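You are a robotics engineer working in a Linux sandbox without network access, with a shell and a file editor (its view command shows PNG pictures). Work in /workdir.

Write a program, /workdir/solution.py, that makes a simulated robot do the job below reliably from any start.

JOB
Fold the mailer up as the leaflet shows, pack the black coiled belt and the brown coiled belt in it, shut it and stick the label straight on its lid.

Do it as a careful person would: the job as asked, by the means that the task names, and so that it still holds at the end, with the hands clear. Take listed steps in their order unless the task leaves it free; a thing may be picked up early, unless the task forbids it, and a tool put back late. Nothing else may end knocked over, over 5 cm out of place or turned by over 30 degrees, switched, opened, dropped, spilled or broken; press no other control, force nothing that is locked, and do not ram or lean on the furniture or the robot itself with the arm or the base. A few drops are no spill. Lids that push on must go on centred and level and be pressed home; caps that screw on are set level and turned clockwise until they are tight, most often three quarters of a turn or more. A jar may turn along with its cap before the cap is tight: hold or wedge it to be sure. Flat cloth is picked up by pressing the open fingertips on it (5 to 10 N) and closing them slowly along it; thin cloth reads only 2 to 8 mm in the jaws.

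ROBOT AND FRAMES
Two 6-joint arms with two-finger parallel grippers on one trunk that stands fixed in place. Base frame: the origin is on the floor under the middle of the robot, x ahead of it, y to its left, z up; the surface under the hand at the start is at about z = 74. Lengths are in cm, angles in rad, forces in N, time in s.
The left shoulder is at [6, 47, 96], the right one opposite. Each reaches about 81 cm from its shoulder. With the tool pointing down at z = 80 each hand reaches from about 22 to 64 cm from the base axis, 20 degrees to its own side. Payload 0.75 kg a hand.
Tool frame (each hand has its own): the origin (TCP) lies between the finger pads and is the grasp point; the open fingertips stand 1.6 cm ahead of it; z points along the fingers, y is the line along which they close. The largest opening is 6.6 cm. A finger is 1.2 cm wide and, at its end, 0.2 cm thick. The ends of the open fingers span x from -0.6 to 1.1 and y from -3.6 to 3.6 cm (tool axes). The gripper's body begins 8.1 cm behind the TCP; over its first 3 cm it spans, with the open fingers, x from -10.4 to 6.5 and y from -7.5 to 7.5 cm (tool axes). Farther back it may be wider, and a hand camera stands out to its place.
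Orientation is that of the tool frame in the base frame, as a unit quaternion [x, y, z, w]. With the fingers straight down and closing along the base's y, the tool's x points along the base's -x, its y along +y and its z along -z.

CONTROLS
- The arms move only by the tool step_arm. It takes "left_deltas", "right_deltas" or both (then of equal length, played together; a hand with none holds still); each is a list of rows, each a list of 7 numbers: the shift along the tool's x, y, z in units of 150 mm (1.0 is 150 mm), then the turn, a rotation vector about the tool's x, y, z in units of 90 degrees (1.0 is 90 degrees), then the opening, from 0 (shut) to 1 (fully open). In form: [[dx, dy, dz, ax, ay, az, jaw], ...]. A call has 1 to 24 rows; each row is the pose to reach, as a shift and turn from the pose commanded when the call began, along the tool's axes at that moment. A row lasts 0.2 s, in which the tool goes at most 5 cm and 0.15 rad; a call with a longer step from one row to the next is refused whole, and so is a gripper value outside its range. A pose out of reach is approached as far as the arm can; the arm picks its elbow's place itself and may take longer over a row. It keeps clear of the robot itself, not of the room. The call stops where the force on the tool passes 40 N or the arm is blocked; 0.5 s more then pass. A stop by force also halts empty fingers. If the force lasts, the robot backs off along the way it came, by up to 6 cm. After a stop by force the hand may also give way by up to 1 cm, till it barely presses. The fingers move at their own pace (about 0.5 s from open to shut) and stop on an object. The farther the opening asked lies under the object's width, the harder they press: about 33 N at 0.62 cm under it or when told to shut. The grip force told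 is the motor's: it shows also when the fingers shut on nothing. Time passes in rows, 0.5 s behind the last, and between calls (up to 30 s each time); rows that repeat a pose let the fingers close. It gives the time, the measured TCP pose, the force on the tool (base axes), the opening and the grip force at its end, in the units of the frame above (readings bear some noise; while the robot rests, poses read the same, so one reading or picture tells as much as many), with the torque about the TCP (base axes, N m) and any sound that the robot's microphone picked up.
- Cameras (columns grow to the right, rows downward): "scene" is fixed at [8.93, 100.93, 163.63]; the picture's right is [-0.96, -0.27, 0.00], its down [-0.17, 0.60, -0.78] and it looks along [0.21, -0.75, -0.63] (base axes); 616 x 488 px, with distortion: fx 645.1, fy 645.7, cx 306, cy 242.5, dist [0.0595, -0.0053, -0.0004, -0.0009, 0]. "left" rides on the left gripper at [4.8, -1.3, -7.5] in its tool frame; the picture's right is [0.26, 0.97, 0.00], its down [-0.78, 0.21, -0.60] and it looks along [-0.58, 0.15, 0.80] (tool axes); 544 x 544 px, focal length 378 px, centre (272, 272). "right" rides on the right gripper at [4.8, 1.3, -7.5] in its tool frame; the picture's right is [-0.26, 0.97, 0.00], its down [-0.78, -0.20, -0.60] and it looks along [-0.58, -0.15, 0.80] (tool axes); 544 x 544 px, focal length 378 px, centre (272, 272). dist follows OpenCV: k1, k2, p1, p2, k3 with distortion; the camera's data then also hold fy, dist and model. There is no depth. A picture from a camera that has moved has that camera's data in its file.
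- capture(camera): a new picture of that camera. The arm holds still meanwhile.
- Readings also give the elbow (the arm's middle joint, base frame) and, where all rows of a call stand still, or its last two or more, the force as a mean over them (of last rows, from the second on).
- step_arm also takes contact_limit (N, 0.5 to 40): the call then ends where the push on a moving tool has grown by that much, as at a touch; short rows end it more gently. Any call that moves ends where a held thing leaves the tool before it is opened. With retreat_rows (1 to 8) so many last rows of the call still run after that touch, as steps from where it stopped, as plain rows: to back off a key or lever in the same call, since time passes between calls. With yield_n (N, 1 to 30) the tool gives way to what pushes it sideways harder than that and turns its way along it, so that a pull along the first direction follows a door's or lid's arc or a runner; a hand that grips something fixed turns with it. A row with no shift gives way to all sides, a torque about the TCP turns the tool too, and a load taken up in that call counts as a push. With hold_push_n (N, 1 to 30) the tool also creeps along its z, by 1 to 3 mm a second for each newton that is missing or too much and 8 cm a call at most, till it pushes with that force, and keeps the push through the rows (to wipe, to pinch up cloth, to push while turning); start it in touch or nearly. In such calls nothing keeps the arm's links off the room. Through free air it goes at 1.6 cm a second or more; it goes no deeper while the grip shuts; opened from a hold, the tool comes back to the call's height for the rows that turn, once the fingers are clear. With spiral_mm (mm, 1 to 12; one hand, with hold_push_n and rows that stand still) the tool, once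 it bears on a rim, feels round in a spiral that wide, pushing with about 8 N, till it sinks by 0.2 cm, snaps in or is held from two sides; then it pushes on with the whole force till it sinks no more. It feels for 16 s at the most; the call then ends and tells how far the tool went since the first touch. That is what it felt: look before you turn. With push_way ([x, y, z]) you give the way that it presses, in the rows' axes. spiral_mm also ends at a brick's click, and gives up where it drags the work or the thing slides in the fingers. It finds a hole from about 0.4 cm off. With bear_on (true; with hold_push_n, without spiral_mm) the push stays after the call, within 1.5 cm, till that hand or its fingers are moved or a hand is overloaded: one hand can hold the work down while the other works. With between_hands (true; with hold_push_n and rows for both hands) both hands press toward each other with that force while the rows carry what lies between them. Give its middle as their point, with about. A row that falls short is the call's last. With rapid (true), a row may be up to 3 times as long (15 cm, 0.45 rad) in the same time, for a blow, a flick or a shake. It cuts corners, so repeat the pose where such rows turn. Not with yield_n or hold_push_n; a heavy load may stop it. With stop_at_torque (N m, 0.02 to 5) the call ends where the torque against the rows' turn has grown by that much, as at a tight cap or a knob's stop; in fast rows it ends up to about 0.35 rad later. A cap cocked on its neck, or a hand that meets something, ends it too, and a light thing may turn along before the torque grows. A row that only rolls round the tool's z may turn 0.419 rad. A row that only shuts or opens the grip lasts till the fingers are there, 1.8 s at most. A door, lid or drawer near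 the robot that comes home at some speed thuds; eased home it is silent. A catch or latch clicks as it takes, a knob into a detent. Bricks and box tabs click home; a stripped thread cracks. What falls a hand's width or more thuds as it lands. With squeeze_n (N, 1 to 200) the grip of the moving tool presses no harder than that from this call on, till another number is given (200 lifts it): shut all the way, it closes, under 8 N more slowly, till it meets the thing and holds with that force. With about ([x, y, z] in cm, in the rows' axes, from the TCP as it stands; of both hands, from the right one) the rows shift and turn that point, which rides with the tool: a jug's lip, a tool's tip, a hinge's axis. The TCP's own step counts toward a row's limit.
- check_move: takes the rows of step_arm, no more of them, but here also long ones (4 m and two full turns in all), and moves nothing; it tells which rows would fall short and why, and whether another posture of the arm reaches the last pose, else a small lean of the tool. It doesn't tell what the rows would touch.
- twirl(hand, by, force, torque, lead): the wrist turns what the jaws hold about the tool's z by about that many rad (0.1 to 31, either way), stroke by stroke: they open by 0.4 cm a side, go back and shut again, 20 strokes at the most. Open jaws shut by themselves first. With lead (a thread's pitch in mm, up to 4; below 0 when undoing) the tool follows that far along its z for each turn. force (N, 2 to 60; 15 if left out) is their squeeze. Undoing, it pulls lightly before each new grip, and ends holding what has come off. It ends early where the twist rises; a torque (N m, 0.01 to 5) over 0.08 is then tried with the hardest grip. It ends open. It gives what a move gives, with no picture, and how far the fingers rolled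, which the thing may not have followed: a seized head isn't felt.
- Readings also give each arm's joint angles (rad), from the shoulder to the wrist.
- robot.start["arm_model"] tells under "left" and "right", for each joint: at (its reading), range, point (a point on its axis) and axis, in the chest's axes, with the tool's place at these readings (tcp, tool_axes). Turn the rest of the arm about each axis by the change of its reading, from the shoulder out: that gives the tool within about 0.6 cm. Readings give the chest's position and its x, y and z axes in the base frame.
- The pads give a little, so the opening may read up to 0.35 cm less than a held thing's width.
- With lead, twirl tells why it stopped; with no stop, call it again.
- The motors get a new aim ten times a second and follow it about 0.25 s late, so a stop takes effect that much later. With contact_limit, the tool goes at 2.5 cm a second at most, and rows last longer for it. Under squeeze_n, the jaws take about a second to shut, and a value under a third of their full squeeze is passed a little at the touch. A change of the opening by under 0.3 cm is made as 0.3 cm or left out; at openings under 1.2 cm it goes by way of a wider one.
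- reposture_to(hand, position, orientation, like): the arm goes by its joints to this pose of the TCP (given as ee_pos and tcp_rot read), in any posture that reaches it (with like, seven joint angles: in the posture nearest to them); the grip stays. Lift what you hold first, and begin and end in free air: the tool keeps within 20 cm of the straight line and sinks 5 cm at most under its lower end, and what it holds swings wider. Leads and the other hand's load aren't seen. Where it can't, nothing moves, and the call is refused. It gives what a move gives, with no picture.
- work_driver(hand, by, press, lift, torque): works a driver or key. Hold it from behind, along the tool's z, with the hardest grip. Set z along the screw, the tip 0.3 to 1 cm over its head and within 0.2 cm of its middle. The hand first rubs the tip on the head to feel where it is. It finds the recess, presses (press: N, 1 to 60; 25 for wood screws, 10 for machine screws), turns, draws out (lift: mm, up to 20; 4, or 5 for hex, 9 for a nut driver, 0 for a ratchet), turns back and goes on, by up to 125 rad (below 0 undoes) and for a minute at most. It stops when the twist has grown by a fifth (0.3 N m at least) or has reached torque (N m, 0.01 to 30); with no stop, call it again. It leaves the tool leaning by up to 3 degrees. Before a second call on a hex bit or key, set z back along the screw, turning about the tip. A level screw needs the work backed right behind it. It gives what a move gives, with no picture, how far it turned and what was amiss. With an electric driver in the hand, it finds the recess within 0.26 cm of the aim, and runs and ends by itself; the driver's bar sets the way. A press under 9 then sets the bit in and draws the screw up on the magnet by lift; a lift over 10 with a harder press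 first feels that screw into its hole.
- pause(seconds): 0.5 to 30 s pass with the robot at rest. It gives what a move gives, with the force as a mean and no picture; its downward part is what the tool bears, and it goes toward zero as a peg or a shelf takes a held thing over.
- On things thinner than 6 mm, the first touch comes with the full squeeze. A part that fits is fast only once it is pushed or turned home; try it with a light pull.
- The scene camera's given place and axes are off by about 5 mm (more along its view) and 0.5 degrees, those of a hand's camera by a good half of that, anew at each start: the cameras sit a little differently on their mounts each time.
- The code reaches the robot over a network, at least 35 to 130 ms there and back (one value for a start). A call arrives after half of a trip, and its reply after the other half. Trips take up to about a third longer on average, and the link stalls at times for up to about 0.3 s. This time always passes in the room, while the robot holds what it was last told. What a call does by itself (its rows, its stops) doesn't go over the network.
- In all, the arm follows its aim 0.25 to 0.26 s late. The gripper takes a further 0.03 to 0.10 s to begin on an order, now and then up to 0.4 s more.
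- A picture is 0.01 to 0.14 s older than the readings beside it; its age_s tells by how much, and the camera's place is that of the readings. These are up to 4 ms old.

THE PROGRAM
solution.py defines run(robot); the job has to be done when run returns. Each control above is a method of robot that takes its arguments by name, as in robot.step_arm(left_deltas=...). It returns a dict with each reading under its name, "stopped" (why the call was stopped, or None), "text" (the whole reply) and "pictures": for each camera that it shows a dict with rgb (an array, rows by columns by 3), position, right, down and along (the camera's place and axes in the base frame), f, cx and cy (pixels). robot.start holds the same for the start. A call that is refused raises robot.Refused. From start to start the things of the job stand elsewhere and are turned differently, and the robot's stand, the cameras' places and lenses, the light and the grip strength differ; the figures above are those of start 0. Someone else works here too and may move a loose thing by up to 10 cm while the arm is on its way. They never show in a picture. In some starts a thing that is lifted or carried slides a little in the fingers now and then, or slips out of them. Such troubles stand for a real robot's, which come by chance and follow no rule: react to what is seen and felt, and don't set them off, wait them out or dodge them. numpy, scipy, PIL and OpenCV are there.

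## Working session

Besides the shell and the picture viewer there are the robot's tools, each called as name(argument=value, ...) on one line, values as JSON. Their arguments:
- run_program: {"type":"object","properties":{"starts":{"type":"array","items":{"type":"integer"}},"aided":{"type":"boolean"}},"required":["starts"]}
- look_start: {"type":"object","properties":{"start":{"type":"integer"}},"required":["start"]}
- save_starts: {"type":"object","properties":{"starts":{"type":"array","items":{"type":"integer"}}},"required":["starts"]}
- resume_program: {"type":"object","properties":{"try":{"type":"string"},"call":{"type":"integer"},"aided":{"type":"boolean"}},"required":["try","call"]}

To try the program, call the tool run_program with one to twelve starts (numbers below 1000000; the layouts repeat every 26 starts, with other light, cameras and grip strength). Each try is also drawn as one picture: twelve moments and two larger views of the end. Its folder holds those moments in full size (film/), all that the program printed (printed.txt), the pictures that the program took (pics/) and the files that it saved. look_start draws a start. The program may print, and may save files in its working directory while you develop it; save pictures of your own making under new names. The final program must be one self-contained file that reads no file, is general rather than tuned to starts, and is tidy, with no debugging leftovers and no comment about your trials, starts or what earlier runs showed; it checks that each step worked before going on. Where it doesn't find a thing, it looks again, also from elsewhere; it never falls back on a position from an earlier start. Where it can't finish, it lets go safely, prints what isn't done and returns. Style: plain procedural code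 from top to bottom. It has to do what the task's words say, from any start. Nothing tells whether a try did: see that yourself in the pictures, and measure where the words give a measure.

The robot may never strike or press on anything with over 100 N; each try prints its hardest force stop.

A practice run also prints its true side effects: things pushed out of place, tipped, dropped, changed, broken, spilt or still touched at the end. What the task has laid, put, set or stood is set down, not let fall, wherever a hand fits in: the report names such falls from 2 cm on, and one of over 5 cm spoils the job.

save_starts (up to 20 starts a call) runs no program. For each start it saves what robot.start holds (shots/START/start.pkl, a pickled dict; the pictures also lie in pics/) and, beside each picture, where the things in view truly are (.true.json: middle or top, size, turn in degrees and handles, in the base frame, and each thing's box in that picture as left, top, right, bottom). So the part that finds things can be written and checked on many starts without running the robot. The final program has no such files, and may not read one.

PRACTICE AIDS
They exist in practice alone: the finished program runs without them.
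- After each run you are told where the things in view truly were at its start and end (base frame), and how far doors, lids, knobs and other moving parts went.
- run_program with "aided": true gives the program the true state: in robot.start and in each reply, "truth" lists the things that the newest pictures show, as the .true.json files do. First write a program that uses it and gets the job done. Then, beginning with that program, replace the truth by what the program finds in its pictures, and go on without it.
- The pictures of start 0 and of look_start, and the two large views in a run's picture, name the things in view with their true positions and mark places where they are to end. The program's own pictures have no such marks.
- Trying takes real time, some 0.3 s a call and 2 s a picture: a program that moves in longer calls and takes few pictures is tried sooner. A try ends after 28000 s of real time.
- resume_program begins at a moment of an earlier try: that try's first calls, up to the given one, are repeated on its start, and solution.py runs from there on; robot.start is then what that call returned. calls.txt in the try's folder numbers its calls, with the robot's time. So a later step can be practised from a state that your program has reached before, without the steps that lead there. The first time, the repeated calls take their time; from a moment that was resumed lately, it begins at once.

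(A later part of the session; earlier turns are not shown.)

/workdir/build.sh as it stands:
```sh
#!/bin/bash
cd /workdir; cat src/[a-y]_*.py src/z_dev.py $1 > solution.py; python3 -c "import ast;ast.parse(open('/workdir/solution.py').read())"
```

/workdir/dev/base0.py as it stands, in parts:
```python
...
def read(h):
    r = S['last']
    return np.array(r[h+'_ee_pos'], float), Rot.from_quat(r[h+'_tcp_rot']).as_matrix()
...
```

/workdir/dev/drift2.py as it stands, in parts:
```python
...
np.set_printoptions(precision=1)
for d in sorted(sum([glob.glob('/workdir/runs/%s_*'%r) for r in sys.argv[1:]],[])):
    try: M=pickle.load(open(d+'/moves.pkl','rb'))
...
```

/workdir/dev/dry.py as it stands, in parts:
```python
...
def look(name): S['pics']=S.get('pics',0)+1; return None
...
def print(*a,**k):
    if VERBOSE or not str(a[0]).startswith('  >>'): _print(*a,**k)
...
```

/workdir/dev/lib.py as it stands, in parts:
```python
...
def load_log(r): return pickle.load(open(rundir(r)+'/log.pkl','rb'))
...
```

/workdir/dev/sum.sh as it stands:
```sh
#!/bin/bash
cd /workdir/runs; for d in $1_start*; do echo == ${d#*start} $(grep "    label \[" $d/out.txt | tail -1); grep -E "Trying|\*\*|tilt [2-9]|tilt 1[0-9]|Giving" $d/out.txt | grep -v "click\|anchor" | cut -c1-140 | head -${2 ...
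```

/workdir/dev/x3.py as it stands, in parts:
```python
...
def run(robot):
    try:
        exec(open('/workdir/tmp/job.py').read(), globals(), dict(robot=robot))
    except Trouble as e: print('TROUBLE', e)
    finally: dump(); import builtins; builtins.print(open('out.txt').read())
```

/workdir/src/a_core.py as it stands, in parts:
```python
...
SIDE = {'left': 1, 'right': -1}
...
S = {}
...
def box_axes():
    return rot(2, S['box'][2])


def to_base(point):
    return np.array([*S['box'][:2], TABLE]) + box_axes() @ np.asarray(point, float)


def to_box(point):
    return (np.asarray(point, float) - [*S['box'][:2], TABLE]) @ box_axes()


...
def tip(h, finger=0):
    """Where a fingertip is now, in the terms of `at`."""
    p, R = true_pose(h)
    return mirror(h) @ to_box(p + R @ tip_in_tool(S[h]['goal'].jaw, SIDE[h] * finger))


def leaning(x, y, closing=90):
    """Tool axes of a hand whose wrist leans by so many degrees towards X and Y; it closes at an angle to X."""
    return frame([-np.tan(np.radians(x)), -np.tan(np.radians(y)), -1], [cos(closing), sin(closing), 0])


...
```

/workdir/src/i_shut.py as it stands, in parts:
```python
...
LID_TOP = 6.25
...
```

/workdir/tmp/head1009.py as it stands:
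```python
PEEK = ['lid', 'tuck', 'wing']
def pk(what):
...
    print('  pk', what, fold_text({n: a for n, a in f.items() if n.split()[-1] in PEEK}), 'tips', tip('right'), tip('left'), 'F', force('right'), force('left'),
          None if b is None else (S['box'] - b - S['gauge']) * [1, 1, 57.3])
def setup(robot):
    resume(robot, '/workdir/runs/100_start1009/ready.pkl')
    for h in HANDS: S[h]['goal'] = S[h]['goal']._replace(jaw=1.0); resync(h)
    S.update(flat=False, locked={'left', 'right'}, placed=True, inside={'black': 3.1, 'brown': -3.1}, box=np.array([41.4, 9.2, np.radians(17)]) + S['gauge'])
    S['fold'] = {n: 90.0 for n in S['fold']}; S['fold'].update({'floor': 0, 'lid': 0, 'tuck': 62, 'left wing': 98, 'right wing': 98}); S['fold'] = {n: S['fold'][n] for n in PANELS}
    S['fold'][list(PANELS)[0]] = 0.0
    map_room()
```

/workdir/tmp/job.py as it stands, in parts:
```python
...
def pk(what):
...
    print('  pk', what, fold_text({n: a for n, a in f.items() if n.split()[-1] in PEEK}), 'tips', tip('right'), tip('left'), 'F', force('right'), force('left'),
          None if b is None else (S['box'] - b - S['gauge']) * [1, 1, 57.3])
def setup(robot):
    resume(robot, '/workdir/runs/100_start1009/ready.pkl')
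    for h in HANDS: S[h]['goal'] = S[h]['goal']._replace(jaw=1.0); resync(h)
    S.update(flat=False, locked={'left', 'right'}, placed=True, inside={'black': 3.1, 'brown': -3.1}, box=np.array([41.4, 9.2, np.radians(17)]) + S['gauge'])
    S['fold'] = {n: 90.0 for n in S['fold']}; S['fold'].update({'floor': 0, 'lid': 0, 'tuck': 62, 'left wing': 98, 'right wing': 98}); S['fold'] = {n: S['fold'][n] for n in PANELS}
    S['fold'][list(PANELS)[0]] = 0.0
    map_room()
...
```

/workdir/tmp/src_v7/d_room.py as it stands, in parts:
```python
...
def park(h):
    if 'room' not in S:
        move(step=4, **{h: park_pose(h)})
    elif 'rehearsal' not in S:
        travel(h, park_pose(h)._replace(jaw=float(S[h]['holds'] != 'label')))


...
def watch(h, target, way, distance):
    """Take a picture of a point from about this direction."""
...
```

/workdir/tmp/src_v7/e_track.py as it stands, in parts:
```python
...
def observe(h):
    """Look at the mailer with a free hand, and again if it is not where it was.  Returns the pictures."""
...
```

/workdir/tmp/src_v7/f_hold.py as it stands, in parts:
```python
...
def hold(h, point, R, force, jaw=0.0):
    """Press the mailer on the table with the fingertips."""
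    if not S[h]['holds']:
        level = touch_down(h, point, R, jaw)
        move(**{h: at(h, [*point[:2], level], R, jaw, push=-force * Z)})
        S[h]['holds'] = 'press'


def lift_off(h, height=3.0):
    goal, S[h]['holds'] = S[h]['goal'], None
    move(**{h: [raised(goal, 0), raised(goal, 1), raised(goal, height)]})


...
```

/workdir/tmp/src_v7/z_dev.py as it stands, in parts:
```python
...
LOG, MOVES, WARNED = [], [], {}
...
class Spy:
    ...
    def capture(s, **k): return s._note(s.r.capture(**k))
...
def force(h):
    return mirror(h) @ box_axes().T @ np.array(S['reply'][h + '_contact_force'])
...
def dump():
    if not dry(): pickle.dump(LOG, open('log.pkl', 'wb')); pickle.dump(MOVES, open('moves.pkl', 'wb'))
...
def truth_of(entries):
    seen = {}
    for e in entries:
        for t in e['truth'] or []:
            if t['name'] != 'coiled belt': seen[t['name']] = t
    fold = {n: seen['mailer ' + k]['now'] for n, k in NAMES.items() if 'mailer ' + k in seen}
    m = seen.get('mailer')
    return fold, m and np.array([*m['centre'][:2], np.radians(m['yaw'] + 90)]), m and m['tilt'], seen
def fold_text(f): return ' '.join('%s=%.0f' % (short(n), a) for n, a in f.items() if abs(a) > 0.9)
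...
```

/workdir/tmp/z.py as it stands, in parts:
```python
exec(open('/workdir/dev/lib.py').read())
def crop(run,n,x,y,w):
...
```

```bash
cd /workdir && python3 - <<'E'
for p in ('tmp/head1009.py','tmp/job.py'):
    s=open(p).read()
    s=s.replace("look('right'); look('scene'); f, b, tilt, seen = truth_of(LOG[-2:])","look('right'); f, b, tilt, seen = truth_of([LOG[-1], {'truth': S['robot'].capture(camera='scene').get('truth')}])")
    open(p,'w').write(s)
E
./build.sh tmp/job.py
```

```text
(no output)
```

resume_program(try="099_start1009", call=639, aided=true)

```text
start 1009: the program ran to its end; ended at 1849 s after 63 calls; force stops 0; side effects: none; picture: runs/102_start1009/film.png
truly, at the start (base frame, cm): mailer middle [25.0, 6.2, 74.1], turned -115.0 degrees; coiled belt middle [30.2, 31.7, 74.9], turned -88.0 degrees; mailer inside top [25.3, 6.1, 74.3], turned -115.0 degrees; coiled belt middle [48.4, 23.8, 74.9], turned -45.0 degrees; label middle [40.9, -19.2, 81.5], turned -113.0 degrees; mailer right lid wing middle [35.4, -9.4, 74.1], turned to 0.0 degrees (shut 90.0, open 0.0); mailer right back ear middle [27.7, -6.8, 74.1], turned to 0.0 degrees (shut 90.0, open 0.0); mailer lid middle [39.5, -0.5, 74.1], turned to -0.0 degrees (shut 90.0, open 0.0); mailer back wall middle [32.3, 2.8, 74.1], turned to -0.0 degrees (shut 90.0, open 0.0); label feeder middle [44.9, -20.9, 77.7], turned -113.0 degrees; mailer tuck flap middle [46.4, -3.6, 74.1], turned to -0.0 degrees (shut 90.0, open 0.0); mailer right outer wall middle [20.0, -4.5, 74.1], turned to -0.0 degrees (shut 90.0, open 0.0); mailer right wall top middle [18.6, -7.5, 74.1], turned to -0.0 degrees (shut 90.0, open 0.0); mailer left lid wing middle [43.7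, 8.5, 74.1], turned to 0.0 degrees (shut 90.0, open 0.0); mailer right inner wall middle [17.3, -10.4, 74.1], turned to -0.0 degrees (shut 90.0, open 0.0); mailer left inner wall middle [32.6, 22.8, 74.1], turned to -0.0 degrees (shut 90.0, open 0.0)
truly, at the end (base frame, cm): label middle [40.9, -19.2, 81.5], turned -113.0 degrees; mailer right wall top middle [43.8, 1.0, 80.0], turned to 94.8 degrees (shut 90.0, open 0.0); mailer right outer wall middle [43.9, 0.7, 77.1], turned to 89.6 degrees (shut 90.0, open 0.0); mailer right lid wing middle [43.5, 2.2, 77.7], turned to 99.4 degrees (shut 90.0, open 0.0); mailer right inner wall middle [43.7, 1.4, 77.1], turned to 84.5 degrees (shut 90.0, open 0.0); mailer lid middle [41.3, 9.2, 79.8], turned to 91.5 degrees (shut 90.0, open 0.0); mailer tuck flap middle [36.6, 7.7, 77.0], turned to 88.1 degrees (shut 90.0, open 0.0); mailer front wall middle [36.3, 7.6, 77.1], turned to 89.2 degrees (shut 90.0, open 0.0); mailer back wall middle [46.1, 10.7, 77.1], turned to 91.2 degrees (shut 90.0, open 0.0); mailer left wall top middle [38.7, 17.3, 80.0], turned to 91.0 degrees (shut 90.0, open 0.0); mailer left outer wall middle [38.6, 17.6, 77.1], turned to 89.5 degrees (shut 90.0, open 0.0); mailer left inner wall middle [38.9, 17.0, 77.2], turned to 88.3 degrees (shut 90.0, open 0.0); mailer left lid wing middle [39.2, 16.3, 77.7], turned to 98.8 degrees (shut 90.0, open 0.0); label feeder middle [44.9, -20.9, 77.7], turned -113.0 degrees; coiled belt middle [38.4, 40.8, 74.9], turned -130.0 degrees; mailer leaflet middle [67.7, 5.5, 87.3], turned -86.0 degrees
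truly, parts that move: mailer right lid wing turns from 90 (shut) to 0 (open) degrees: 0 at the start, 0 to 99.4 on the way, 99.4 at the end; mailer right back ear turns from 90 (shut) to 0 (open) degrees: 0 at the start, 0 to 0 on the way, 0 at the end; mailer lid turns from 90 (shut) to 0 (open) degrees: -0 at the start, -1.1 to 91.5 on the way, 91.5 at the end; mailer back wall turns from 90 (shut) to 0 (open) degrees: -0 at the start, -0 to 91.3 on the way, 91.2 at the end; mailer tuck flap turns from 90 (shut) to 0 (open) degrees: -0 at the start, -0 to 107.4 on the way, 88.1 at the end; mailer right outer wall turns from 90 (shut) to 0 (open) degrees: -0 at the start, -0 to 89.6 on the way, 89.6 at the end; mailer right wall top turns from 90 (shut) to 0 (open) degrees: -0 at the start, -0 to 95 on the way, 94.8 at the end; mailer left lid wing turns from 90 (shut) to 0 (open) degrees: 0 at the start, 0 to 98.9 on the way, 98.8 at the end
  ** anchor anchor/reposture_to
look_inside t=1740 #81 | tuck=68 
    look_inside/belts_inside shares {'black': np.float64(1.0), 'brown': np.float64(1.0)}
    look_inside inside {'black': np.float64(4.0), 'brown': np.float64(-3.0)}
  pk start lid=-1 tuck=68 lw=99 rw=99 tips [-27.28  38.73  25.44] [-6.31 30.19 25.34] F [0.42 0.34 0.1 ] [ 3.41 -2.9   0.3 ] [-0.04 -0.27 -0.12]
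[('coiled belt', array([0.88, 4.43, 1.2 ])), ('coiled belt', array([ 1.35, -2.7 ,  1.2 ])), ('coiled belt', array([0.88, 4.43, 1.2 ])), ('coiled belt', array([ 1.35, -2.7 ,  1.2 ])), ('coiled belt', array([ 6.25, 31.43,  0.9 ])), ('coiled belt', array([0.88, 4.43, 1.2 ])), ('coiled belt', array([ 1.35, -2.7 ,  1.2 ])), ('coiled belt', array([ 6.25, 31.43,  0.9 ]))]
  ** anchor anchor/reposture_to
  pk held lid=-1 tuck=68 lw=99 rw=99 tips [-0.19  8.05  6.21] [-6.41 30.28 25.28] F [ 3.03 -0.35 22.1 ] [ 2.11 -1.68 -0.5 ] [-0.04 -0.27 -0.12]
 t=1778 #101 |  
  pk creased lid=40 tuck=68 lw=99 rw=99 tips [-0.05  8.1   6.2 ] [-1.51 18.8  17.23] F [ 1.24 -0.67 22.1 ] [ 5.35 -3.06 -1.9 ] [-0.21 -0.28 -0.17]
 t=1810 #115 | tuck=86  ERR:rw=90/99
  pk tucked lid=91 tuck=88 lw=99 rw=99 tips [-0.17  8.09  6.2 ] [-1.85 18.9  17.17] F [ 2.03 -1.59 23.1 ] [-0.4 -0.3  1.7] [-0.08 -0.25 -0.3 ]
    hold/touch_down touch -0.0 0.6 -0.4
    hold/touch_down touch 0.01 0.6 -0.39
  pk pressed lid=92 tuck=88 lw=99 rw=99 tips [-0.71 11.63  9.88] [-3.13  2.18  8.95] F [ 3.56 -2.18 -3.4 ] [ 0.16 -0.15 -4.3 ] None
 t=1849 #138 |  
front=89 back=92 lid=90 tuck=86 lfe=90 lbe=90 lw=92 lo=90 lt=90 li=90 rfe=90 rbe=90 rw=91 ro=90 rt=90 ri=90
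```

```bash
cd /workdir; cat > dev/inside.py <<'E'
exec(open('/workdir/dev/lib.py').read())
np.set_printoptions(precision=1)
for d in sorted(sum([glob.glob('/workdir/runs/%s_*'%r) for r in sys.argv[1:]],[])):
    L=load_log(d); out=[]
    for e in L:
        if 'look_inside' in e['tag'] and e['truth']:
            m=[t for t in e['truth'] if t['name']=='mailer']
            if not m: continue
            S['box']=np.array([*m[0]['centre'][:2],np.radians(m[0]['yaw']+90)])
            b=sorted([(*to_box(t['centre'])[:2].round(1),round((t['yaw']-m[0]['yaw'])%360)) for t in e['truth'] if t['name']=='coiled belt' and abs(to_box(t['centre'])[1])<8.5],key=lambda b:-b[1])
            s=' '.join('(%.1f %.1f %d)'%x for x in b)
            if b and (not out or out[-1][1]!=len(b)): out.append((s,len(b)))
    print(d[-8:],' -> '.join(o[0] for o in out), [l.split('inside ')[-1].replace('np.float64','').strip() for l in open(d+'/out.txt') if 'look_inside inside' in l][-1:])
E
python3 dev/inside.py 091 096 098
cat tmp/head1009.py > tmp/job.py; cat >> tmp/job.py <<'E'
def run(robot):
    try:
        setup(robot); S['fold'].update(lid=90, tuck=90); S['fold'].update({'left wing': 90, 'right wing': 90})
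        observe('left'); print(fold_text(S['fold'])); 
        for h, way in (('left', [-0.5, 0.3, 0.8]), ('left', [-0.35, 0.8, 0.5]), ('right', [-0.35, -0.8, 0.5]), ('right', [-0.5, -0.3, 0.8])):
            if h == 'right': park('left')
            watch(h, to_base([-4, 7 * SIDE[h], 6]), box_axes() @ way, 20)
            print([(t['name'], to_box(t['centre']), t.get('tilt')) for t in LOG[-1]['truth'] or [] if t['name'] == 'coiled belt' or 'wing' in t['name']])
        park('right')
        for y in (5, 0, -5):
            for f in (15, 33):
                hold('left', [-3.3, y, LID_TOP + 1.3], leaning(10, 30, 0), f); print(y, f, tip('left'), force('left')); pk('press'); lift_off('left')
    except Trouble as e: print('TROUBLE', e)
    finally: dump(); import builtins; builtins.print(open('out.txt').read())
E
./build.sh tmp/job.py
```

```text
start261 (1.7 2.9 104) -> (1.8 3.7 103) (1.3 -3.2 264) ["{'black': (3.5), 'brown': (-3.25)}"]
start263 (1.2 3.1 309) -> (1.1 3.2 308) (1.7 -3.2 90) ["{'black': (3.25), 'brown': (-3.0)}"]
start264 (0.9 3.1 280) -> (1.1 3.5 279) (0.9 -3.1 264) ["{'black': (3.5), 'brown': (-3.0)}"]
start265 (0.7 3.1 271) -> (0.9 3.8 269) (1.0 -3.1 262) ["{'black': (3.75), 'brown': (-3.0)}"]
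start269 (1.0 3.1 92) -> (1.0 3.3 92) (1.7 -3.2 98) ["{'black': (3.25), 'brown': (-3.5)}"]
start275 (1.1 3.4 94) -> (1.2 3.6 93) (1.6 -3.2 80) ["{'black': (3.75), 'brown': (-3.0)}"]
start280 (0.9 3.4 273) -> (0.9 3.7 272) (1.4 -3.2 86) ["{'black': (3.5), 'brown': (-3.0)}"]
start281 (1.4 3.5 279) -> (1.4 3.7 279) (1.5 -2.9 90) ["{'black': (3.75), 'brown': (-2.75)}"]
start282 (1.3 3.1 272) -> (1.4 3.3 271) (1.0 -3.4 308) ["{'black': (3.25), 'brown': (-3.5)}"]
start283 (1.1 2.8 80) -> (1.3 3.3 80) (1.3 -3.6 262) ["{'black': (3.0), 'brown': (-3.5)}"]
start284 (0.9 3.2 274) -> (1.0 3.6 272) (1.3 -3.2 274) ["{'black': (3.5), 'brown': (-3.5)}"]
start285 (1.1 3.2 265) -> (1.2 3.2 264) (1.1 -3.4 273) ["{'black': (2.5), 'brown': (-4.0)}"]
start286 (1.7 3.6 95) -> (1.7 3.6 95) (1.5 -2.9 89) ["{'black': (3.75), 'brown': (-3.0)}"]
start287 (1.7 2.8 95) -> (1.8 3.2 92) (1.1 -3.4 240) ["{'black': (3.5), 'brown': (-3.5)}"]
start288  []
start290 (1.0 3.1 275) -> (1.0 3.4 274) (0.6 -3.2 263) ["{'black': (3.5), 'brown': (-3.25)}"]
start292 (0.9 3.0 95) -> (1.0 3.5 94) (1.2 -3.5 85) ["{'black': (3.25), 'brown': (-3.25)}"]
start293 (1.4 3.2 281) -> (1.4 3.8 280) (1.4 -3.0 264) ["{'black': (4.0), 'brown': (-3.0)}"]
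start294 (1.1 3.1 275) -> (1.1 3.3 274) (1.1 -3.4 274) ["{'black': (3.25), 'brown': (-3.5)}"]
start296 (0.9 3.3 108) -> (0.8 3.5 107) (0.8 -3.3 275) ["{'black': (3.25), 'brown': (-3.25)}"]
start297 (1.9 3.0 97) -> (1.8 3.1 96) (1.5 -3.5 95) ["{'black': (3.0), 'brown': (-3.75)}"]
start298 (1.6 3.5 262) -> (1.5 3.7 261) (1.7 -3.0 92) ["{'black': (3.25), 'brown': (-3.25)}"]
start299 (1.4 3.0 94) -> (1.6 3.6 93) (1.2 -3.2 65) ["{'black': (3.5), 'brown': (-3.25)}"]
start300 (1.6 3.3 94) -> (1.8 4.1 93) (1.6 -2.9 338) ["{'black': (4.0), 'brown': (-2.75)}"]
start288 (1.2 3.2 267) -> (1.2 3.5 265) (1.2 -3.2 86) ["{'black': (3.25), 'brown': (-3.25)}"]
start314 (1.0 3.3 105) -> (1.0 3.6 104) (1.3 -3.3 86) ["{'black': (3.5), 'brown': (-3.25)}"]
start315 (1.0 3.4 247) -> (1.0 3.6 246) (1.1 -3.2 89) ["{'black': (3.25), 'brown': (-3.25)}"]
start317 (1.4 3.0 91) -> (1.6 3.7 88) (1.1 -3.1 262) ["{'black': (3.75), 'brown': (-3.25)}"]
start321 (1.8 3.5 102) -> (1.8 3.6 102) (1.4 -3.0 98) ["{'black': (3.5), 'brown': (-3.0)}"]
start327 (0.8 3.0 131) -> (1.0 3.5 127) (1.3 -3.5 76) ["{'black': (3.5), 'brown': (-3.5)}"]
start328 (0.8 3.3 278) -> (0.9 3.9 279) (1.2 -3.2 291) ["{'black': (4.0), 'brown': (-3.0)}"]
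start329 (1.0 3.2 260) -> (1.1 3.7 261) (1.0 -3.2 267) ["{'black': (3.5), 'brown': (-3.0)}"]
start330 (1.0 3.5 90) -> (1.1 3.5 89) (0.9 -3.2 257) ["{'black': (3.75), 'brown': (-2.5)}"]
start331 (0.9 3.3 306) -> (0.9 3.3 304) (1.2 -3.2 92) ["{'black': (3.25), 'brown': (-3.25)}"]
start332 (0.9 3.3 288) -> (0.9 3.5 287) (1.0 -3.2 87) ["{'black': (3.75), 'brown': (-3.0)}"]
start336 (0.8 2.9 274) -> (1.0 3.7 272) (1.2 -3.3 269) ["{'black': (3.5), 'brown': (-3.5)}"]
```

resume_program(try="099_start1009", call=682, aided=true)

```text
start 1009: the program ran to its end; ended at 1928 s after 62 calls; force stops 0; side effects: none; picture: runs/103_start1009/film.png
truly, at the start (base frame, cm): mailer middle [25.0, 6.2, 74.1], turned -115.0 degrees; coiled belt middle [30.2, 31.7, 74.9], turned -88.0 degrees; mailer inside top [25.3, 6.1, 74.3], turned -115.0 degrees; coiled belt middle [48.4, 23.8, 74.9], turned -45.0 degrees; label middle [40.9, -19.2, 81.5], turned -113.0 degrees; mailer right lid wing middle [35.4, -9.4, 74.1], turned to 0.0 degrees (shut 90.0, open 0.0); mailer right back ear middle [27.7, -6.8, 74.1], turned to 0.0 degrees (shut 90.0, open 0.0); mailer lid middle [39.5, -0.5, 74.1], turned to -0.0 degrees (shut 90.0, open 0.0); mailer back wall middle [32.3, 2.8, 74.1], turned to -0.0 degrees (shut 90.0, open 0.0); label feeder middle [44.9, -20.9, 77.7], turned -113.0 degrees; mailer tuck flap middle [46.4, -3.6, 74.1], turned to -0.0 degrees (shut 90.0, open 0.0); mailer right outer wall middle [20.0, -4.5, 74.1], turned to -0.0 degrees (shut 90.0, open 0.0); mailer right wall top middle [18.6, -7.5, 74.1], turned to -0.0 degrees (shut 90.0, open 0.0); mailer left lid wing middle [43.7, 8.5, 74.1], turned to 0.0 degrees (shut 90.0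, open 0.0); mailer right inner wall middle [17.3, -10.4, 74.1], turned to -0.0 degrees (shut 90.0, open 0.0); mailer left inner wall middle [32.6, 22.8, 74.1], turned to -0.0 degrees (shut 90.0, open 0.0)
truly, at the end (base frame, cm): mailer middle [40.7, 9.6, 74.1], turned -74.0 degrees; coiled belt middle [42.4, 10.5, 75.2], turned -127.0 degrees; coiled belt middle [43.1, 5.2, 75.2], turned 11.0 degrees; label middle [40.9, -19.2, 81.5], turned -113.0 degrees; mailer right wall top middle [43.1, 1.4, 80.0], turned to 94.7 degrees (shut 90.0, open 0.0); mailer lid middle [40.7, 9.6, 79.8], turned to 91.4 degrees (shut 90.0, open 0.0); mailer right inner wall middle [43.0, 1.8, 77.1], turned to 84.5 degrees (shut 90.0, open 0.0); mailer right outer wall middle [43.2, 1.1, 77.1], turned to 89.6 degrees (shut 90.0, open 0.0); mailer front wall middle [35.7, 8.1, 77.1], turned to 89.2 degrees (shut 90.0, open 0.0); mailer tuck flap middle [36.0, 8.2, 77.0], turned to 88.2 degrees (shut 90.0, open 0.0); mailer back wall middle [45.6, 11.0, 77.1], turned to 91.2 degrees (shut 90.0, open 0.0); mailer left wall top middle [38.3, 17.8, 80.0], turned to 91.0 degrees (shut 90.0, open 0.0); mailer left lid wing middle [38.8, 16.7, 77.7], turned to 98.7 degrees (shut 90.0, open 0.0); mailer left outer wall middle [38.2, 18.1, 77.1], turned to 89.5 degrees (shut 90.0, open 0.0); label feeder middle [44.9, -20.9, 77.7], turned -113.0 degrees; mailer leaflet middle [67.7, 5.5, 87.3], turned -86.0 degrees
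truly, parts that move: mailer right lid wing turns from 90 (shut) to 0 (open) degrees: 0 at the start, 0 to 105 on the way, 105 at the end; mailer right back ear turns from 90 (shut) to 0 (open) degrees: 0 at the start, 0 to 0 on the way, 0 at the end; mailer lid turns from 90 (shut) to 0 (open) degrees: -0 at the start, -1.1 to 91.4 on the way, 91.4 at the end; mailer back wall turns from 90 (shut) to 0 (open) degrees: -0 at the start, -0 to 91.3 on the way, 91.2 at the end; mailer tuck flap turns from 90 (shut) to 0 (open) degrees: -0 at the start, -0 to 108.1 on the way, 88.2 at the end; mailer right outer wall turns from 90 (shut) to 0 (open) degrees: -0 at the start, -0 to 89.7 on the way, 89.6 at the end; mailer right wall top turns from 90 (shut) to 0 (open) degrees: -0 at the start, -0 to 95.2 on the way, 94.7 at the end; mailer left lid wing turns from 90 (shut) to 0 (open) degrees: 0 at the start, 0 to 98.9 on the way, 98.7 at the end
  ** anchor anchor/reposture_to
 t=1842 #81 |   ERR:tuck=88/99 ERR:rw=90/104
front=90 back=92 lid=86 tuck=88 lfe=90 lbe=90 lw=90 lo=90 lt=90 li=90 rfe=90 rbe=90 rw=90 ro=90 rt=90 ri=90
[('coiled belt', array([1.85, 0.52, 1.2 ]), 0), ('coiled belt', array([ 1.19, -4.7 ,  1.2 ]), 0), ('mailer right lid wing', array([-0.11, -7.04,  4.9 ]), None), ('mailer left lid wing', array([-0.28,  7.58,  4.9 ]), None)]
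[('coiled belt', array([1.85, 0.52, 1.2 ]), 0), ('coiled belt', array([ 1.19, -4.7 ,  1.2 ]), 0), ('mailer right lid wing', array([-0.11, -7.04,  4.9 ]), None), ('mailer left lid wing', array([-0.28,  7.58,  4.9 ]), None)]
  ** anchor anchor/reposture_to
[('coiled belt', array([1.85, 0.52, 1.2 ]), 0), ('coiled belt', array([ 1.19, -4.7 ,  1.2 ]), 0), ('mailer right lid wing', array([-0.11, -7.04,  4.9 ]), None), ('mailer left lid wing', array([-0.28,  7.58,  4.9 ]), None)]
[('coiled belt', array([1.85, 0.52, 1.2 ]), 0), ('coiled belt', array([ 1.19, -4.7 ,  1.2 ]), 0), ('mailer right lid wing', array([-0.11, -7.04,  4.9 ]), None), ('mailer left lid wing', array([-0.28,  7.58,  4.9 ]), None)]
5 15 [-3.35  4.9   8.01] [ 0.31 -3.63 14.2 ]
  pk press lid=79 tuck=99 lw=99 rw=105 tips [-26.65  39.4   25.27] [-3.35  4.9   8.01] F [ 2.25 -1.33  0.  ] [ 0.31 -3.63 14.2 ] [-0.21 -0.08 -0.78]
5 33 [-3.36  4.93  7.91] [ 1.6  -6.39 26.3 ]
  pk press lid=79 tuck=99 lw=99 tips [-26.69  39.4   25.27] [-3.36  4.93  7.91] F [ 1.53 -0.6  -0.8 ] [ 1.6  -6.39 26.3 ] [-0.21  0.02 -0.78]
0 15 [-3.34 -0.04  7.83] [ 1.82 -3.44 13.8 ]
  pk press lid=80 tuck=98 lw=99 tips [-26.74  39.4   25.29] [-3.34 -0.04  7.83] F [ 1.33 -0.66  0.3 ] [ 1.82 -3.44 13.8 ] [-0.11  0.02 -0.78]
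0 33 [-3.4  -0.05  7.65] [ 3.71 -9.18 27.1 ]
  pk press lid=81 tuck=98 lw=99 tips [-26.75  39.4   25.3 ] [-3.4  -0.05  7.65] F [ 1.37  0.29 -0.2 ] [ 3.71 -9.18 27.1 ] [-0.11  0.02 -0.78]
-5 15 [-3.58 -5.01  7.54] [ 1.15 -5.43 15.8 ]
  pk press lid=81 tuck=97 lw=99 tips [-26.76  39.41  25.31] [-3.58 -5.01  7.54] F [ 0.82  0.03 -0.1 ] [ 1.15 -5.43 15.8 ] [-0.01 -0.08 -0.78]
    hold/touch_down touch 0.05 0.6 -0.33
-5 33 [-3.79 -4.42  6.04] [ 5.83 -9.06 21.9 ]
  pk press lid=91 tuck=88 lw=99 tips [-26.76  39.41  25.32] [-3.79 -4.42  6.04] F [ 0.21  0.37 -0.4 ] [ 5.83 -9.06 21.9 ] [ 0.39 -0.38  0.22]
```

```bash
cd /workdir && ls && wc -l src/*.py && cat src/i_shut.py
```

```text
build.sh
dev
final.sh
pics
runs
shots
solution.py
src
start0
tmp
   376 src/a_core.py
   226 src/b_vision.py
   238 src/c_setup.py
   220 src/d_room.py
   248 src/e_track.py
   266 src/f_hold.py
   304 src/g_fold.py
   199 src/h_pack.py
   195 src/i_shut.py
   137 src/y_main.py
   133 src/z_dev.py
  2542 total
# ---------------------------------------------------------------- the lid

LID_TOP = 6.25


def crease_lid(h):
    """Push the lid most of the way down, so that it stays half shut."""
    def pushing(fold, force=3):
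        push = np.interp(fold['lid'], [0, 30], [0, force]) * axes(h, 'lid', fold)[:, 2]
        return at(h, spot(h, 'lid', [19.2, 1, -0.5], fold), pitched(X, np.interp(fold['lid'], [0, 60], [12, 0]), 1, 18),
                  push=push)
    start = {'lid': angle(h, 'lid') - 9}
    travel(h, raised(pushing(start, 0), 5))
    move(**{h: pushing(start, 0)})
    expect(h, start)
    bend(h, [{'lid': 35}, {'lid': 72 + 3 * S['effort']}], pushing, step=1)
    wait(4)
    bend(h, [{'lid': 24}], lambda fold: pushing(fold, 0))
    lift_off(h, 4)
    expect(h, {'lid': 36})


def tuck_in(h):
    """Set the fingers astride the lid's end, bend the tuck flap between them and steer it in behind the front wall."""
    def on_lid(fold, lean, jaw, push):
        return at(h, spot(h, 'lid', [18.0, 1, -0.05], fold), pitched(X, lean, 1, 18), jaw, 1, push)

    def astride(fold):
        way = spot(h, 'lid', [18.0, 1, -0.05], fold) - spot(h, 'tuck', [23.8, 1, -0.05], fold)
        return on_lid(fold, -np.degrees(np.arctan2(way[2], way[0])), np.linalg.norm(way) / GAP,
                      np.interp(fold['tuck'], [75, 115], [0, 3]) * X)

    def pressing(fold):
        late = np.interp(fold['lid'], [70, 80], [0, 1])
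        return on_lid(fold, 30 * late - 30, 0.6 + 0.2 * late, -5 * Z)
    travel(h, drawn_back(astride(bent(h, {})), 4))
    move(step=0.8, **{h: astride(bent(h, {}))})
    bend(h, [{'lid': 49, 'tuck': angle(h, 'tuck') + 8}], astride, step=0.5)
    bend(h, [{'lid': 51, 'tuck': 116 + 3 * S['effort']}], astride, step=0.5)
    bend(h, [{'lid': 70, 'tuck': 112}], astride, step=0.5)
    bend(h, [{'lid': 88, 'tuck': 90}], pressing, step=0.8)
    lift_off(h, 4)
    expect(h, {'left wing': 90, 'right wing': 90})


def press_lid(h):
    """Press the lid home.  The other hand leaves under the first press, since its tips can stick in the card."""
    for y in (-2.5, 2):
        hold(h, [-3.3, y, LID_TOP], leaning(10, 30, 0), 15 + 4 * S['effort'])
        if S[OTHER[h]]['holds']:
            let_go(OTHER[h], 0.0)
        expect(h, {'lid': 90})
        lift_off(h)


def hold_for_lid(h):
    hold(h, [0, 8.1, LID_TOP], leaning(-10, 41, 90), 20)


def shut_mailer(h):
    do(h, hold_for_lid, crease_lid, lambda: angle(h, 'lid') > 27)
    do(h, hold_for_lid, tuck_in, lambda: angle(h, 'lid') > 68 and angle(h, 'lid') + angle(h, 'tuck') > 172)
    press_lid(h)
    observe(h)


# ---------------------------------------------------------------- the label

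LABEL_PLACE = np.array([0.0, -2.2, LID_TOP + 0.05])
LABEL_AIM = LABEL_PLACE + [0.35, 0.6, 0]  # where the hand lays the label so that it ends at its place


def fit_label(views, middle, axes, ranges):
    """The shift and twist, within ranges, at which pictures show the label; None if they do not."""
    rim, outward = along_outline(LABEL, 0.5, 1)
    offset, shows = fit_outline(views, rim * [1, 1, 0], outward, middle, axes, ranges)
    note('label', offset * [1, 1, 1, 57.3], shows)
    return offset if shows > 0.5 else None


def feeder_top():
    """The middle and the axes of the label on its feeder."""
    return np.array([*S['label'][:2], TABLE + FEEDER_HEIGHT]), rot(2, S['label'][2])


def sight_label(h):
    """Find the label on its feeder afresh from nearby, else anywhere."""
    middle, axes = feeder_top()
    offset = fit_label([watch(h, middle, np.array([-0.1, 0, 1]), 24)], middle, axes, (2.4, 2.4, 0, 0.2))
    if offset is None:
        found = find_label(overview(S['effort']))
        S['label'] = S['label'] if found is None else found
        raise Trouble('the label is not where it was')
    S['label'] = S['label'] + [*(axes @ offset[:3])[:2], offset[3]]


def peeling_way(pitch, side, shift=(0, 0, 0)):
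    """Poses that run the lower finger under the label's free end, lift it, pinch it and peel the label up."""
    middle, axes = feeder_top()
    u = axes[:, 0]
    R, end = pitched(-u, pitch, 1, side), middle + axes @ shift - 4 * u
    touch, wide = end + 1.4 * (sin(pitch) * u - cos(pitch) * Z), (1.4 * cos(pitch) + 1.8) / sin(pitch) / GAP
    under, held = touch - 0.4 * u - 0.8 * Z, end + (2.35 - 1.1 * sin(pitch)) * u + 0.8 * cos(pitch) * Z
    free = held + 7 * ((1 - sin(pitch)) * u + cos(pitch) * Z)
    way = [(under - 3 * R[:, 2], wide), (under, wide), (touch, wide), (touch + 0.9 * Z + 0.1 * u, wide), (held, 0.3),
           (held, 0.0), (free, 0.0), (free + 4 * Z, 0.0)]
    return [Pose(point - R @ tip_in_tool(jaw, 1), R, jaw) for point, jaw in way]


def peeling_lean():
    """How far the hand best leans back and to one side as it takes the label."""
    def cost(lean):
        way = peeling_way(*lean)
        dense = [between(a, b, t) for a, b in zip(way, way[1:]) for t in (0, 0.25, 0.5, 0.75, 1)]
        return (2 * strain('right', *stacked(dense)).max() + ((lean[0] - 52) / 25) ** 2 + ((lean[1] + 5) / 40) ** 2
                + 3 * lack(trunk_gap(np.vstack([hand_points(pose) for pose in way[:2]])).min(), 0.6))
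    return min(((pitch, side) for pitch in range(28, 57, 4) for side in range(-35, 36, 5)), key=cost)


def peel_label(h):
    """Take the label so that it stands straight out of the fingers; the hand takes its last aim from close by."""
    sight_label(h)
    map_room()
    S['peeled'] = peeling_lean()
    note('lean', S['peeled'])
    travel(h, peeling_way(*S['peeled'])[0])
    offset = fit_label([look(h)], *feeder_top(), (1.2, 1.2, 1.2, 0))
    *taking, free, clear = peeling_way(*S['peeled'], np.zeros(3) if offset is None else offset[:3])
    move(step=0.5, rest=2, **{h: taking})
    S[h].update(holds='label', took=taking[-1])
    move(step=0.5, **{h: free})
    move(step=1, **{h: clear})


def put_back_label(h):
    travel(h, peeling_way(*S['peeled'])[-2])
    move(step=0.5, **{h: S[h]['took']})
    let_go(h, 0.3)


def sight_held_label(h):
    """Look at the mailer and at the label that the other hand holds over it; returns the label's offset."""
    middle = LABEL_AIM + [0.45, 0, 4.35]
    views = [watch(h, to_base(middle), box_axes() @ way, 24) for way in ([0.3, 0.75, 0.6], [0.35, 0.35, 0.87])]
    track(views)
    offset = fit_label(views, to_base(middle), box_axes() @ rot(1, np.radians(35)), (2, 2, 1.2, 0.5))
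    if offset is None:
        S[OTHER[h]]['holds'] = None
        raise Trouble('the label is not in the fingers')
    return offset


def lay_label(h):
    """Set the label's far end on the lid and lower the rest; the other hand holds it while the fingers slip out."""
    R, far = pitched(-X, 60, -1, -(S.get('peeled') or peeling_lean())[1]), mirror(h) @ LABEL_AIM + 4.1 * X
    along = across = twist = 0

    def laying(a, up=0, jaw=0, back=0):
        slope = rot(1, np.radians(a))
        untwist = slope @ rot(2, -twist) @ slope.T
        point = far - 4 * slope[:, 0] - untwist @ slope @ [2.8 + along, across, 0]
        return at(h, point + up * Z - back * X, untwist @ R, jaw, -1)
    travel(h, laying(30, 2.5))
    if 'rehearsal' not in S:
        along, across, _, twist = sight_held_label(OTHER[h]) * [1, SIDE[h], 1, SIDE[h]]
    move(step=0.4, **{h: [laying(30, 2.5), laying(30, -0.1), laying(20), laying(12), laying(6)]})
    hold(OTHER[h], LABEL_PLACE + 2.5 * X, leaning(10, 38, 0), 10)
    move(rest=1, **{h: laying(6, 0, 0.25)})
    S[h]['holds'], S['laid'] = None, True
    move(step=0.4, **{h: [laying(6, 0, 0.25, 1.5), laying(6, 0.8, 0.25, 3.5), laying(6, 3, 0.25, 4.5)]})
    release(OTHER[h])
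    park(h)


def press_label(h):
    for x in (3, 0, -3):
        point = mirror(h) @ LABEL_PLACE + x * X
        level = touch_down(h, point, leaning(0, 0), 0.55)
        move(rest=3, **{h: at(h, [*point[:2], level], leaning(0, 0), 0.55, push=-10 * Z)})
        lift_off(h)


def stick_label():
    if not S['laid']:
        if S['right']['holds'] != 'label':
            observe('right')
            peel_label('right')
        lay_label('right')
    press_label('left')
    offset = fit_label(observe('left'), to_base(LABEL_PLACE - 0.15 * Z), box_axes(), (2, 2, 0, 0.3))
    if offset is None or abs(offset[3]) > 0.15:
        raise Trouble('the label does not lie straight on the lid')
    S['stuck'] = True
```

```bash
cd /workdir && cat src/h_pack.py && cat tmp/head1009.py && cat final.sh build.sh
```

```text
# ---------------------------------------------------------------- the belts

GRASP_HEIGHT, PACKING_LEAN, FETCHING_LEANS = 0.8, 25, (25, -30, -48)


def grasp_pose(place, grasp, jaw):
    """The fingers on either side of a belt on the table; a grasp is a heading and a lean of the wrist away from it."""
    heading, lean = grasp
    ahead = np.array([cos(heading), sin(heading), 0])
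    R = frame(ahead * sin(lean) - Z * cos(lean), np.cross(ahead, Z))
    return Pose(np.array([*place, TABLE + GRASP_HEIGHT]) + 0.6 * sin(lean) * ahead - R @ tip_in_tool(jaw, 0), R, jaw)


def best_grasp(h, places, leans, buckle=None):
    """The cost of the best grasp that suits all these places and keeps off the buckle, and that grasp."""
    measure, choices = crowding(h), []
    for lean in leans:
        for heading in range(-180, 180, 10):
            poses = [raised(grasp_pose(place, (heading, lean), 1.0), z) for place in places for z in (2, 6, 12)]
            off_buckle = 0 if buckle is None else 15 * sin(heading - buckle) ** 4 + sin(heading - buckle) ** 2
            ease = lack(slack(h, *stacked(poses)).min(), 0.4)
            choices.append((measure(poses).sum() + off_buckle + 10 * ease + (lean != PACKING_LEAN), (heading, lean)))
    return min(choices)


def measure_belt(view, place):
    """Where a belt lies exactly, if it is near a place, else None."""
    outward = np.array([[cos(a), sin(a), 0] for a in range(0, 360, 8)])
    far = outward[:, :2] @ (place - view['place'][:2]) > 0
    rim = BELT_RADIUS * outward + np.where(far, BELT_HEIGHT, 0.2)[:, None] * Z
    shift, shows = fit_outline([view], rim, -outward, [*place, TABLE], np.eye(3), (2, 2, 0, 0))
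    return place + shift[:2] if shows > 0.55 else None


def find_buckle(view, place):
    """The way in which a belt's buckle, a straight bar beside the coil, points."""
    bar = np.stack([*np.meshgrid(np.arange(2.68, 3.2, 0.06), np.arange(-1.2, 1.3, 0.1)), np.full((25, 9), 1.6)], -1)

    def contrast(shape, heading):
        strips = sample(view['grey'], project(view, placed(shape, [*place, np.radians(heading)])))
        return abs(np.median(np.diff(np.log(strips + 15), axis=1), 0)).sum()
    arc = bar - bar[..., 1:2] ** 2 / (2 * BELT_RADIUS) * X
    return max(range(0, 360, 3), key=lambda heading: contrast(bar, heading) - 0.4 * contrast(arc, heading))


def sight_belt(h, colour):
    """Find a belt afresh from nearby, else from farther off, else anywhere.  Returns where its buckle points."""
    was = S['belts'][colour]
    for distance in (28, 42, None):
        target = np.array([*was, TABLE + BELT_HEIGHT])
        views = [watch(h, target, np.array([-0.1, 0, 1]), distance)] if distance else overview(S['effort'])
        found = find_belts(views).get(colour)
        if found is not None:
            place = measure_belt(views[0], found) if distance == 28 else None
            S['belts'][colour] = found if place is None else place
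            if place is None or np.linalg.norm(place - was) > 4:
                raise Trouble(f'the {colour} belt has moved')
            return find_buckle(views[0], place)
    raise Trouble(f'the {colour} belt is nowhere to be seen')


def holds_belt(h):
    return 4.5 < gap(h) < 6


def pick_up_belt(h, colour, leans, *later):
    """Take a belt across its round sides; the grasp, which is returned, also has to suit the later places."""
    buckle = sight_belt(h, colour)
    map_room(without=[colour])
    grasp = best_grasp(h, [S['belts'][colour], *later], leans, buckle)[1]
    if slack(h, *grasp_pose(S['belts'][colour], grasp, 1.0)[:2]) < -0.1:
        raise Trouble(f'the {colour} belt lies out of reach')
    travel(h, raised(drawn_back(grasp_pose(S['belts'][colour], grasp, 1.0), 5), 3))
    place = measure_belt(look(h), S['belts'][colour])
    if place is None:
        raise Trouble(f'the {colour} belt has moved')
    move(step=1, **{h: [raised(grasp_pose(place, grasp, 1.0), z) for z in (3, 0)]})
    move(rest=3, **{h: grasp_pose(place, grasp, 0.65)})
    S[h].update(holds='belt', took=S[h]['goal'])
    if not holds_belt(h):
        raise Trouble(f'missed the {colour} belt')
    move(step=1, **{h: raised(S[h]['goal'], 3.5)})
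    return grasp


def set_down_belt(h, pose):
    if not holds_belt(h):
        raise Trouble('a belt has slipped from the fingers')
    move(step=0.5, **{h: pose})
    move(rest=2, **{h: pose._replace(jaw=gap(h) / GAP + 0.14)})
    S[h]['holds'] = None


def put_back_belt(h):
    """Set a belt down where it was taken, if the hand still has it."""
    if holds_belt(h):
        travel(h, raised(S[h]['took'], 3.5))
        set_down_belt(h, S[h]['took'])
    S[h]['holds'] = None
    move(**{h: S[h]['goal']._replace(jaw=max(S[h]['goal'].jaw, 0.9))})


def hand_for(places, leans):
    """The hand that can best carry a belt between these places."""
    return min(HANDS, key=lambda h: best_grasp(h, places, leans)[0] + (h == 'right'))


def handy(colour):
    """Whether a belt can be taken where it lies with the grasp that packing needs."""
    map_room(without=[colour])
    cost = min(best_grasp(h, [S['belts'][colour]], [PACKING_LEAN])[0] for h in HANDS)
    map_room()
    note('handy', cost)
    return cost < 6


def parking_place(colour, busy):
    """The nearest place for a belt that is well reached and well clear of the busy area and of everything else."""
    here, stay = S['belts'][colour], handy(colour)
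    map_room(without=[colour])
    h, places = hand_for([here], FETCHING_LEANS), np.vstack([[*here, TABLE], MAP[::4, ::4].reshape(-1, 3)])
    costs = (lack(busy.query(places[:, :2])[0], 6.5) + lack(room_gap(places), 7.5) + lack(edge_gap(places), 8)
             + lack(48, abs(places[:, 1])) + lack(places[:, 0], 28)
             + 0.02 * np.linalg.norm(places[:, :2] - here, axis=1))
    costs += np.r_[0 if stay else np.inf, 4 + 100 * lack(slack(h, places[1:] + 3 * Z, DOWN), 0.3)]
    best = min(np.argsort(costs)[:12], key=lambda k: costs[k] + best_grasp(h, [here, places[k, :2]], FETCHING_LEANS)[0])
    map_room()
    return places[best, :2]


def move_belt(colour, place):
    map_room(without=[colour])
    h = hand_for([S['belts'][colour], place], FETCHING_LEANS)
    end = grasp_pose(place, pick_up_belt(h, colour, FETCHING_LEANS, place), 0.65)
    travel(h, raised(end, 3.5))
    set_down_belt(h, end)
    S['belts'][colour] = place
    lift_off(h, 6)
    map_room()
    park(h)


def busy_area():
    """All that the mailer and the hands will sweep close to the table if the belts to be packed are out of the way."""
    map_room(without=TO_PACK)
    need = rehearse([(fold_mailer,), (make_room_to_finish,), (shut_mailer, 'left')], sliding=True)
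    points = np.vstack([mailer_points(), *need['card'], *(hand_points(pose) for h in HANDS for pose in need[h][::2])])
    map_room()
    return cKDTree(undersides([points[points[:, 2] < TABLE + BELT_HEIGHT + 1.2]])[:, :2])


def packing_pose(h, y):
    """A belt rests on the floor, so far to the left; the hand keeps in front of the wings."""
    y = y * SIDE[h]
    return at(h, [1.3, y, CARD + GRASP_HEIGHT + 0.3], leaning(-PACKING_LEAN - 1, -2.9 * y, -90), 0.65)


def lower_into_mailer(h, y):
    pose = packing_pose(h, y)
    travel(h, raised(drawn_back(pose, 6), 3))
    move(step=1, **{h: [drawn_back(pose, 6), drawn_back(pose, 1.5)]})


def belts_inside(view):
    """The belts that a picture shows in the open mailer, each with how far to the left it lies."""
    ring = np.array([[r * cos(a), r * sin(a), CARD + BELT_HEIGHT] for a in range(0, 360, 15) for r in (1.2, 2.1)])
    places = np.mgrid[-2.5:2.6:0.5, -5.5:5.6:0.25, :1].reshape(3, -1).T
    rings = placed(places[:, None] + ring, S['box'])
    red, green, blue = np.log(sample_rgb(view, project(view, rings)) + 15).transpose(2, 0, 1)
    hues = {'black': red - blue < 0.18, 'brown': red - green > 0.08 + 0.66 * (green - blue)}
    shares = {colour: (hue * (steepness(view, rings) > 0)).mean(1) for colour, hue in hues.items()}
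    note('shares', {colour: round(share.max(), 2) for colour, share in shares.items()})
    return {colour: places[share.argmax(), 1] for colour, share in shares.items() if share.max() > 0.6}


def look_inside(h):
    S['inside'] = belts_inside(observe(h)[0])
    note('inside', S['inside'])
    park(h)


def pack_belt(colour):
    if S['effort']:
        look_inside('left')
    if colour not in S['inside']:
        if not handy(colour):
            move_belt(colour, parking_place(colour, cKDTree(undersides([mailer_points()])[:, :2])))
        map_room(without=[colour])
        h = hand_for([S['belts'][colour]], [PACKING_LEAN])
        first = next(iter(S['inside'].values()), -3.1 * SIDE[h])
        y = -np.copysign(np.clip(6.2 - abs(first), 3.1, 4.2), first)
        pick_up_belt(h, colour, [PACKING_LEAN])
        lower_into_mailer(h, y)
        set_down_belt(h, packing_pose(h, y))
        out = drawn_back(S[h]['goal'], 6)
        move(step=1, **{h: [out, raised(out, 2)]})
        look_inside(h)


PEEK = ['lid', 'tuck', 'wing']
def pk(what):
    look('right'); f, b, tilt, seen = truth_of([LOG[-1], {'truth': S['robot'].capture(camera='scene').get('truth')}])
    print('  pk', what, fold_text({n: a for n, a in f.items() if n.split()[-1] in PEEK}), 'tips', tip('right'), tip('left'), 'F', force('right'), force('left'),
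          None if b is None else (S['box'] - b - S['gauge']) * [1, 1, 57.3])
def setup(robot):
    resume(robot, '/workdir/runs/100_start1009/ready.pkl')
    for h in HANDS: S[h]['goal'] = S[h]['goal']._replace(jaw=1.0); resync(h)
    S.update(flat=False, locked={'left', 'right'}, placed=True, inside={'black': 3.1, 'brown': -3.1}, box=np.array([41.4, 9.2, np.radians(17)]) + S['gauge'])
    S['fold'] = {n: 90.0 for n in S['fold']}; S['fold'].update({'floor': 0, 'lid': 0, 'tuck': 62, 'left wing': 98, 'right wing': 98}); S['fold'] = {n: S['fold'][n] for n in PANELS}
    S['fold'][list(PANELS)[0]] = 0.0
    map_room()
#!/bin/bash
cd /workdir; cat src/[a-y]_*.py | grep -vE '^\s*note\(' > solution.py; python3 -m pyflakes solution.py 2>/dev/null; python3 -c "import ast;ast.parse(open('/workdir/solution.py').read())"; grep -n "note(" solution.py; wc -l solution.py
#!/bin/bash
cd /workdir; cat src/[a-y]_*.py src/z_dev.py $1 > solution.py; python3 -c "import ast;ast.parse(open('/workdir/solution.py').read())"
```

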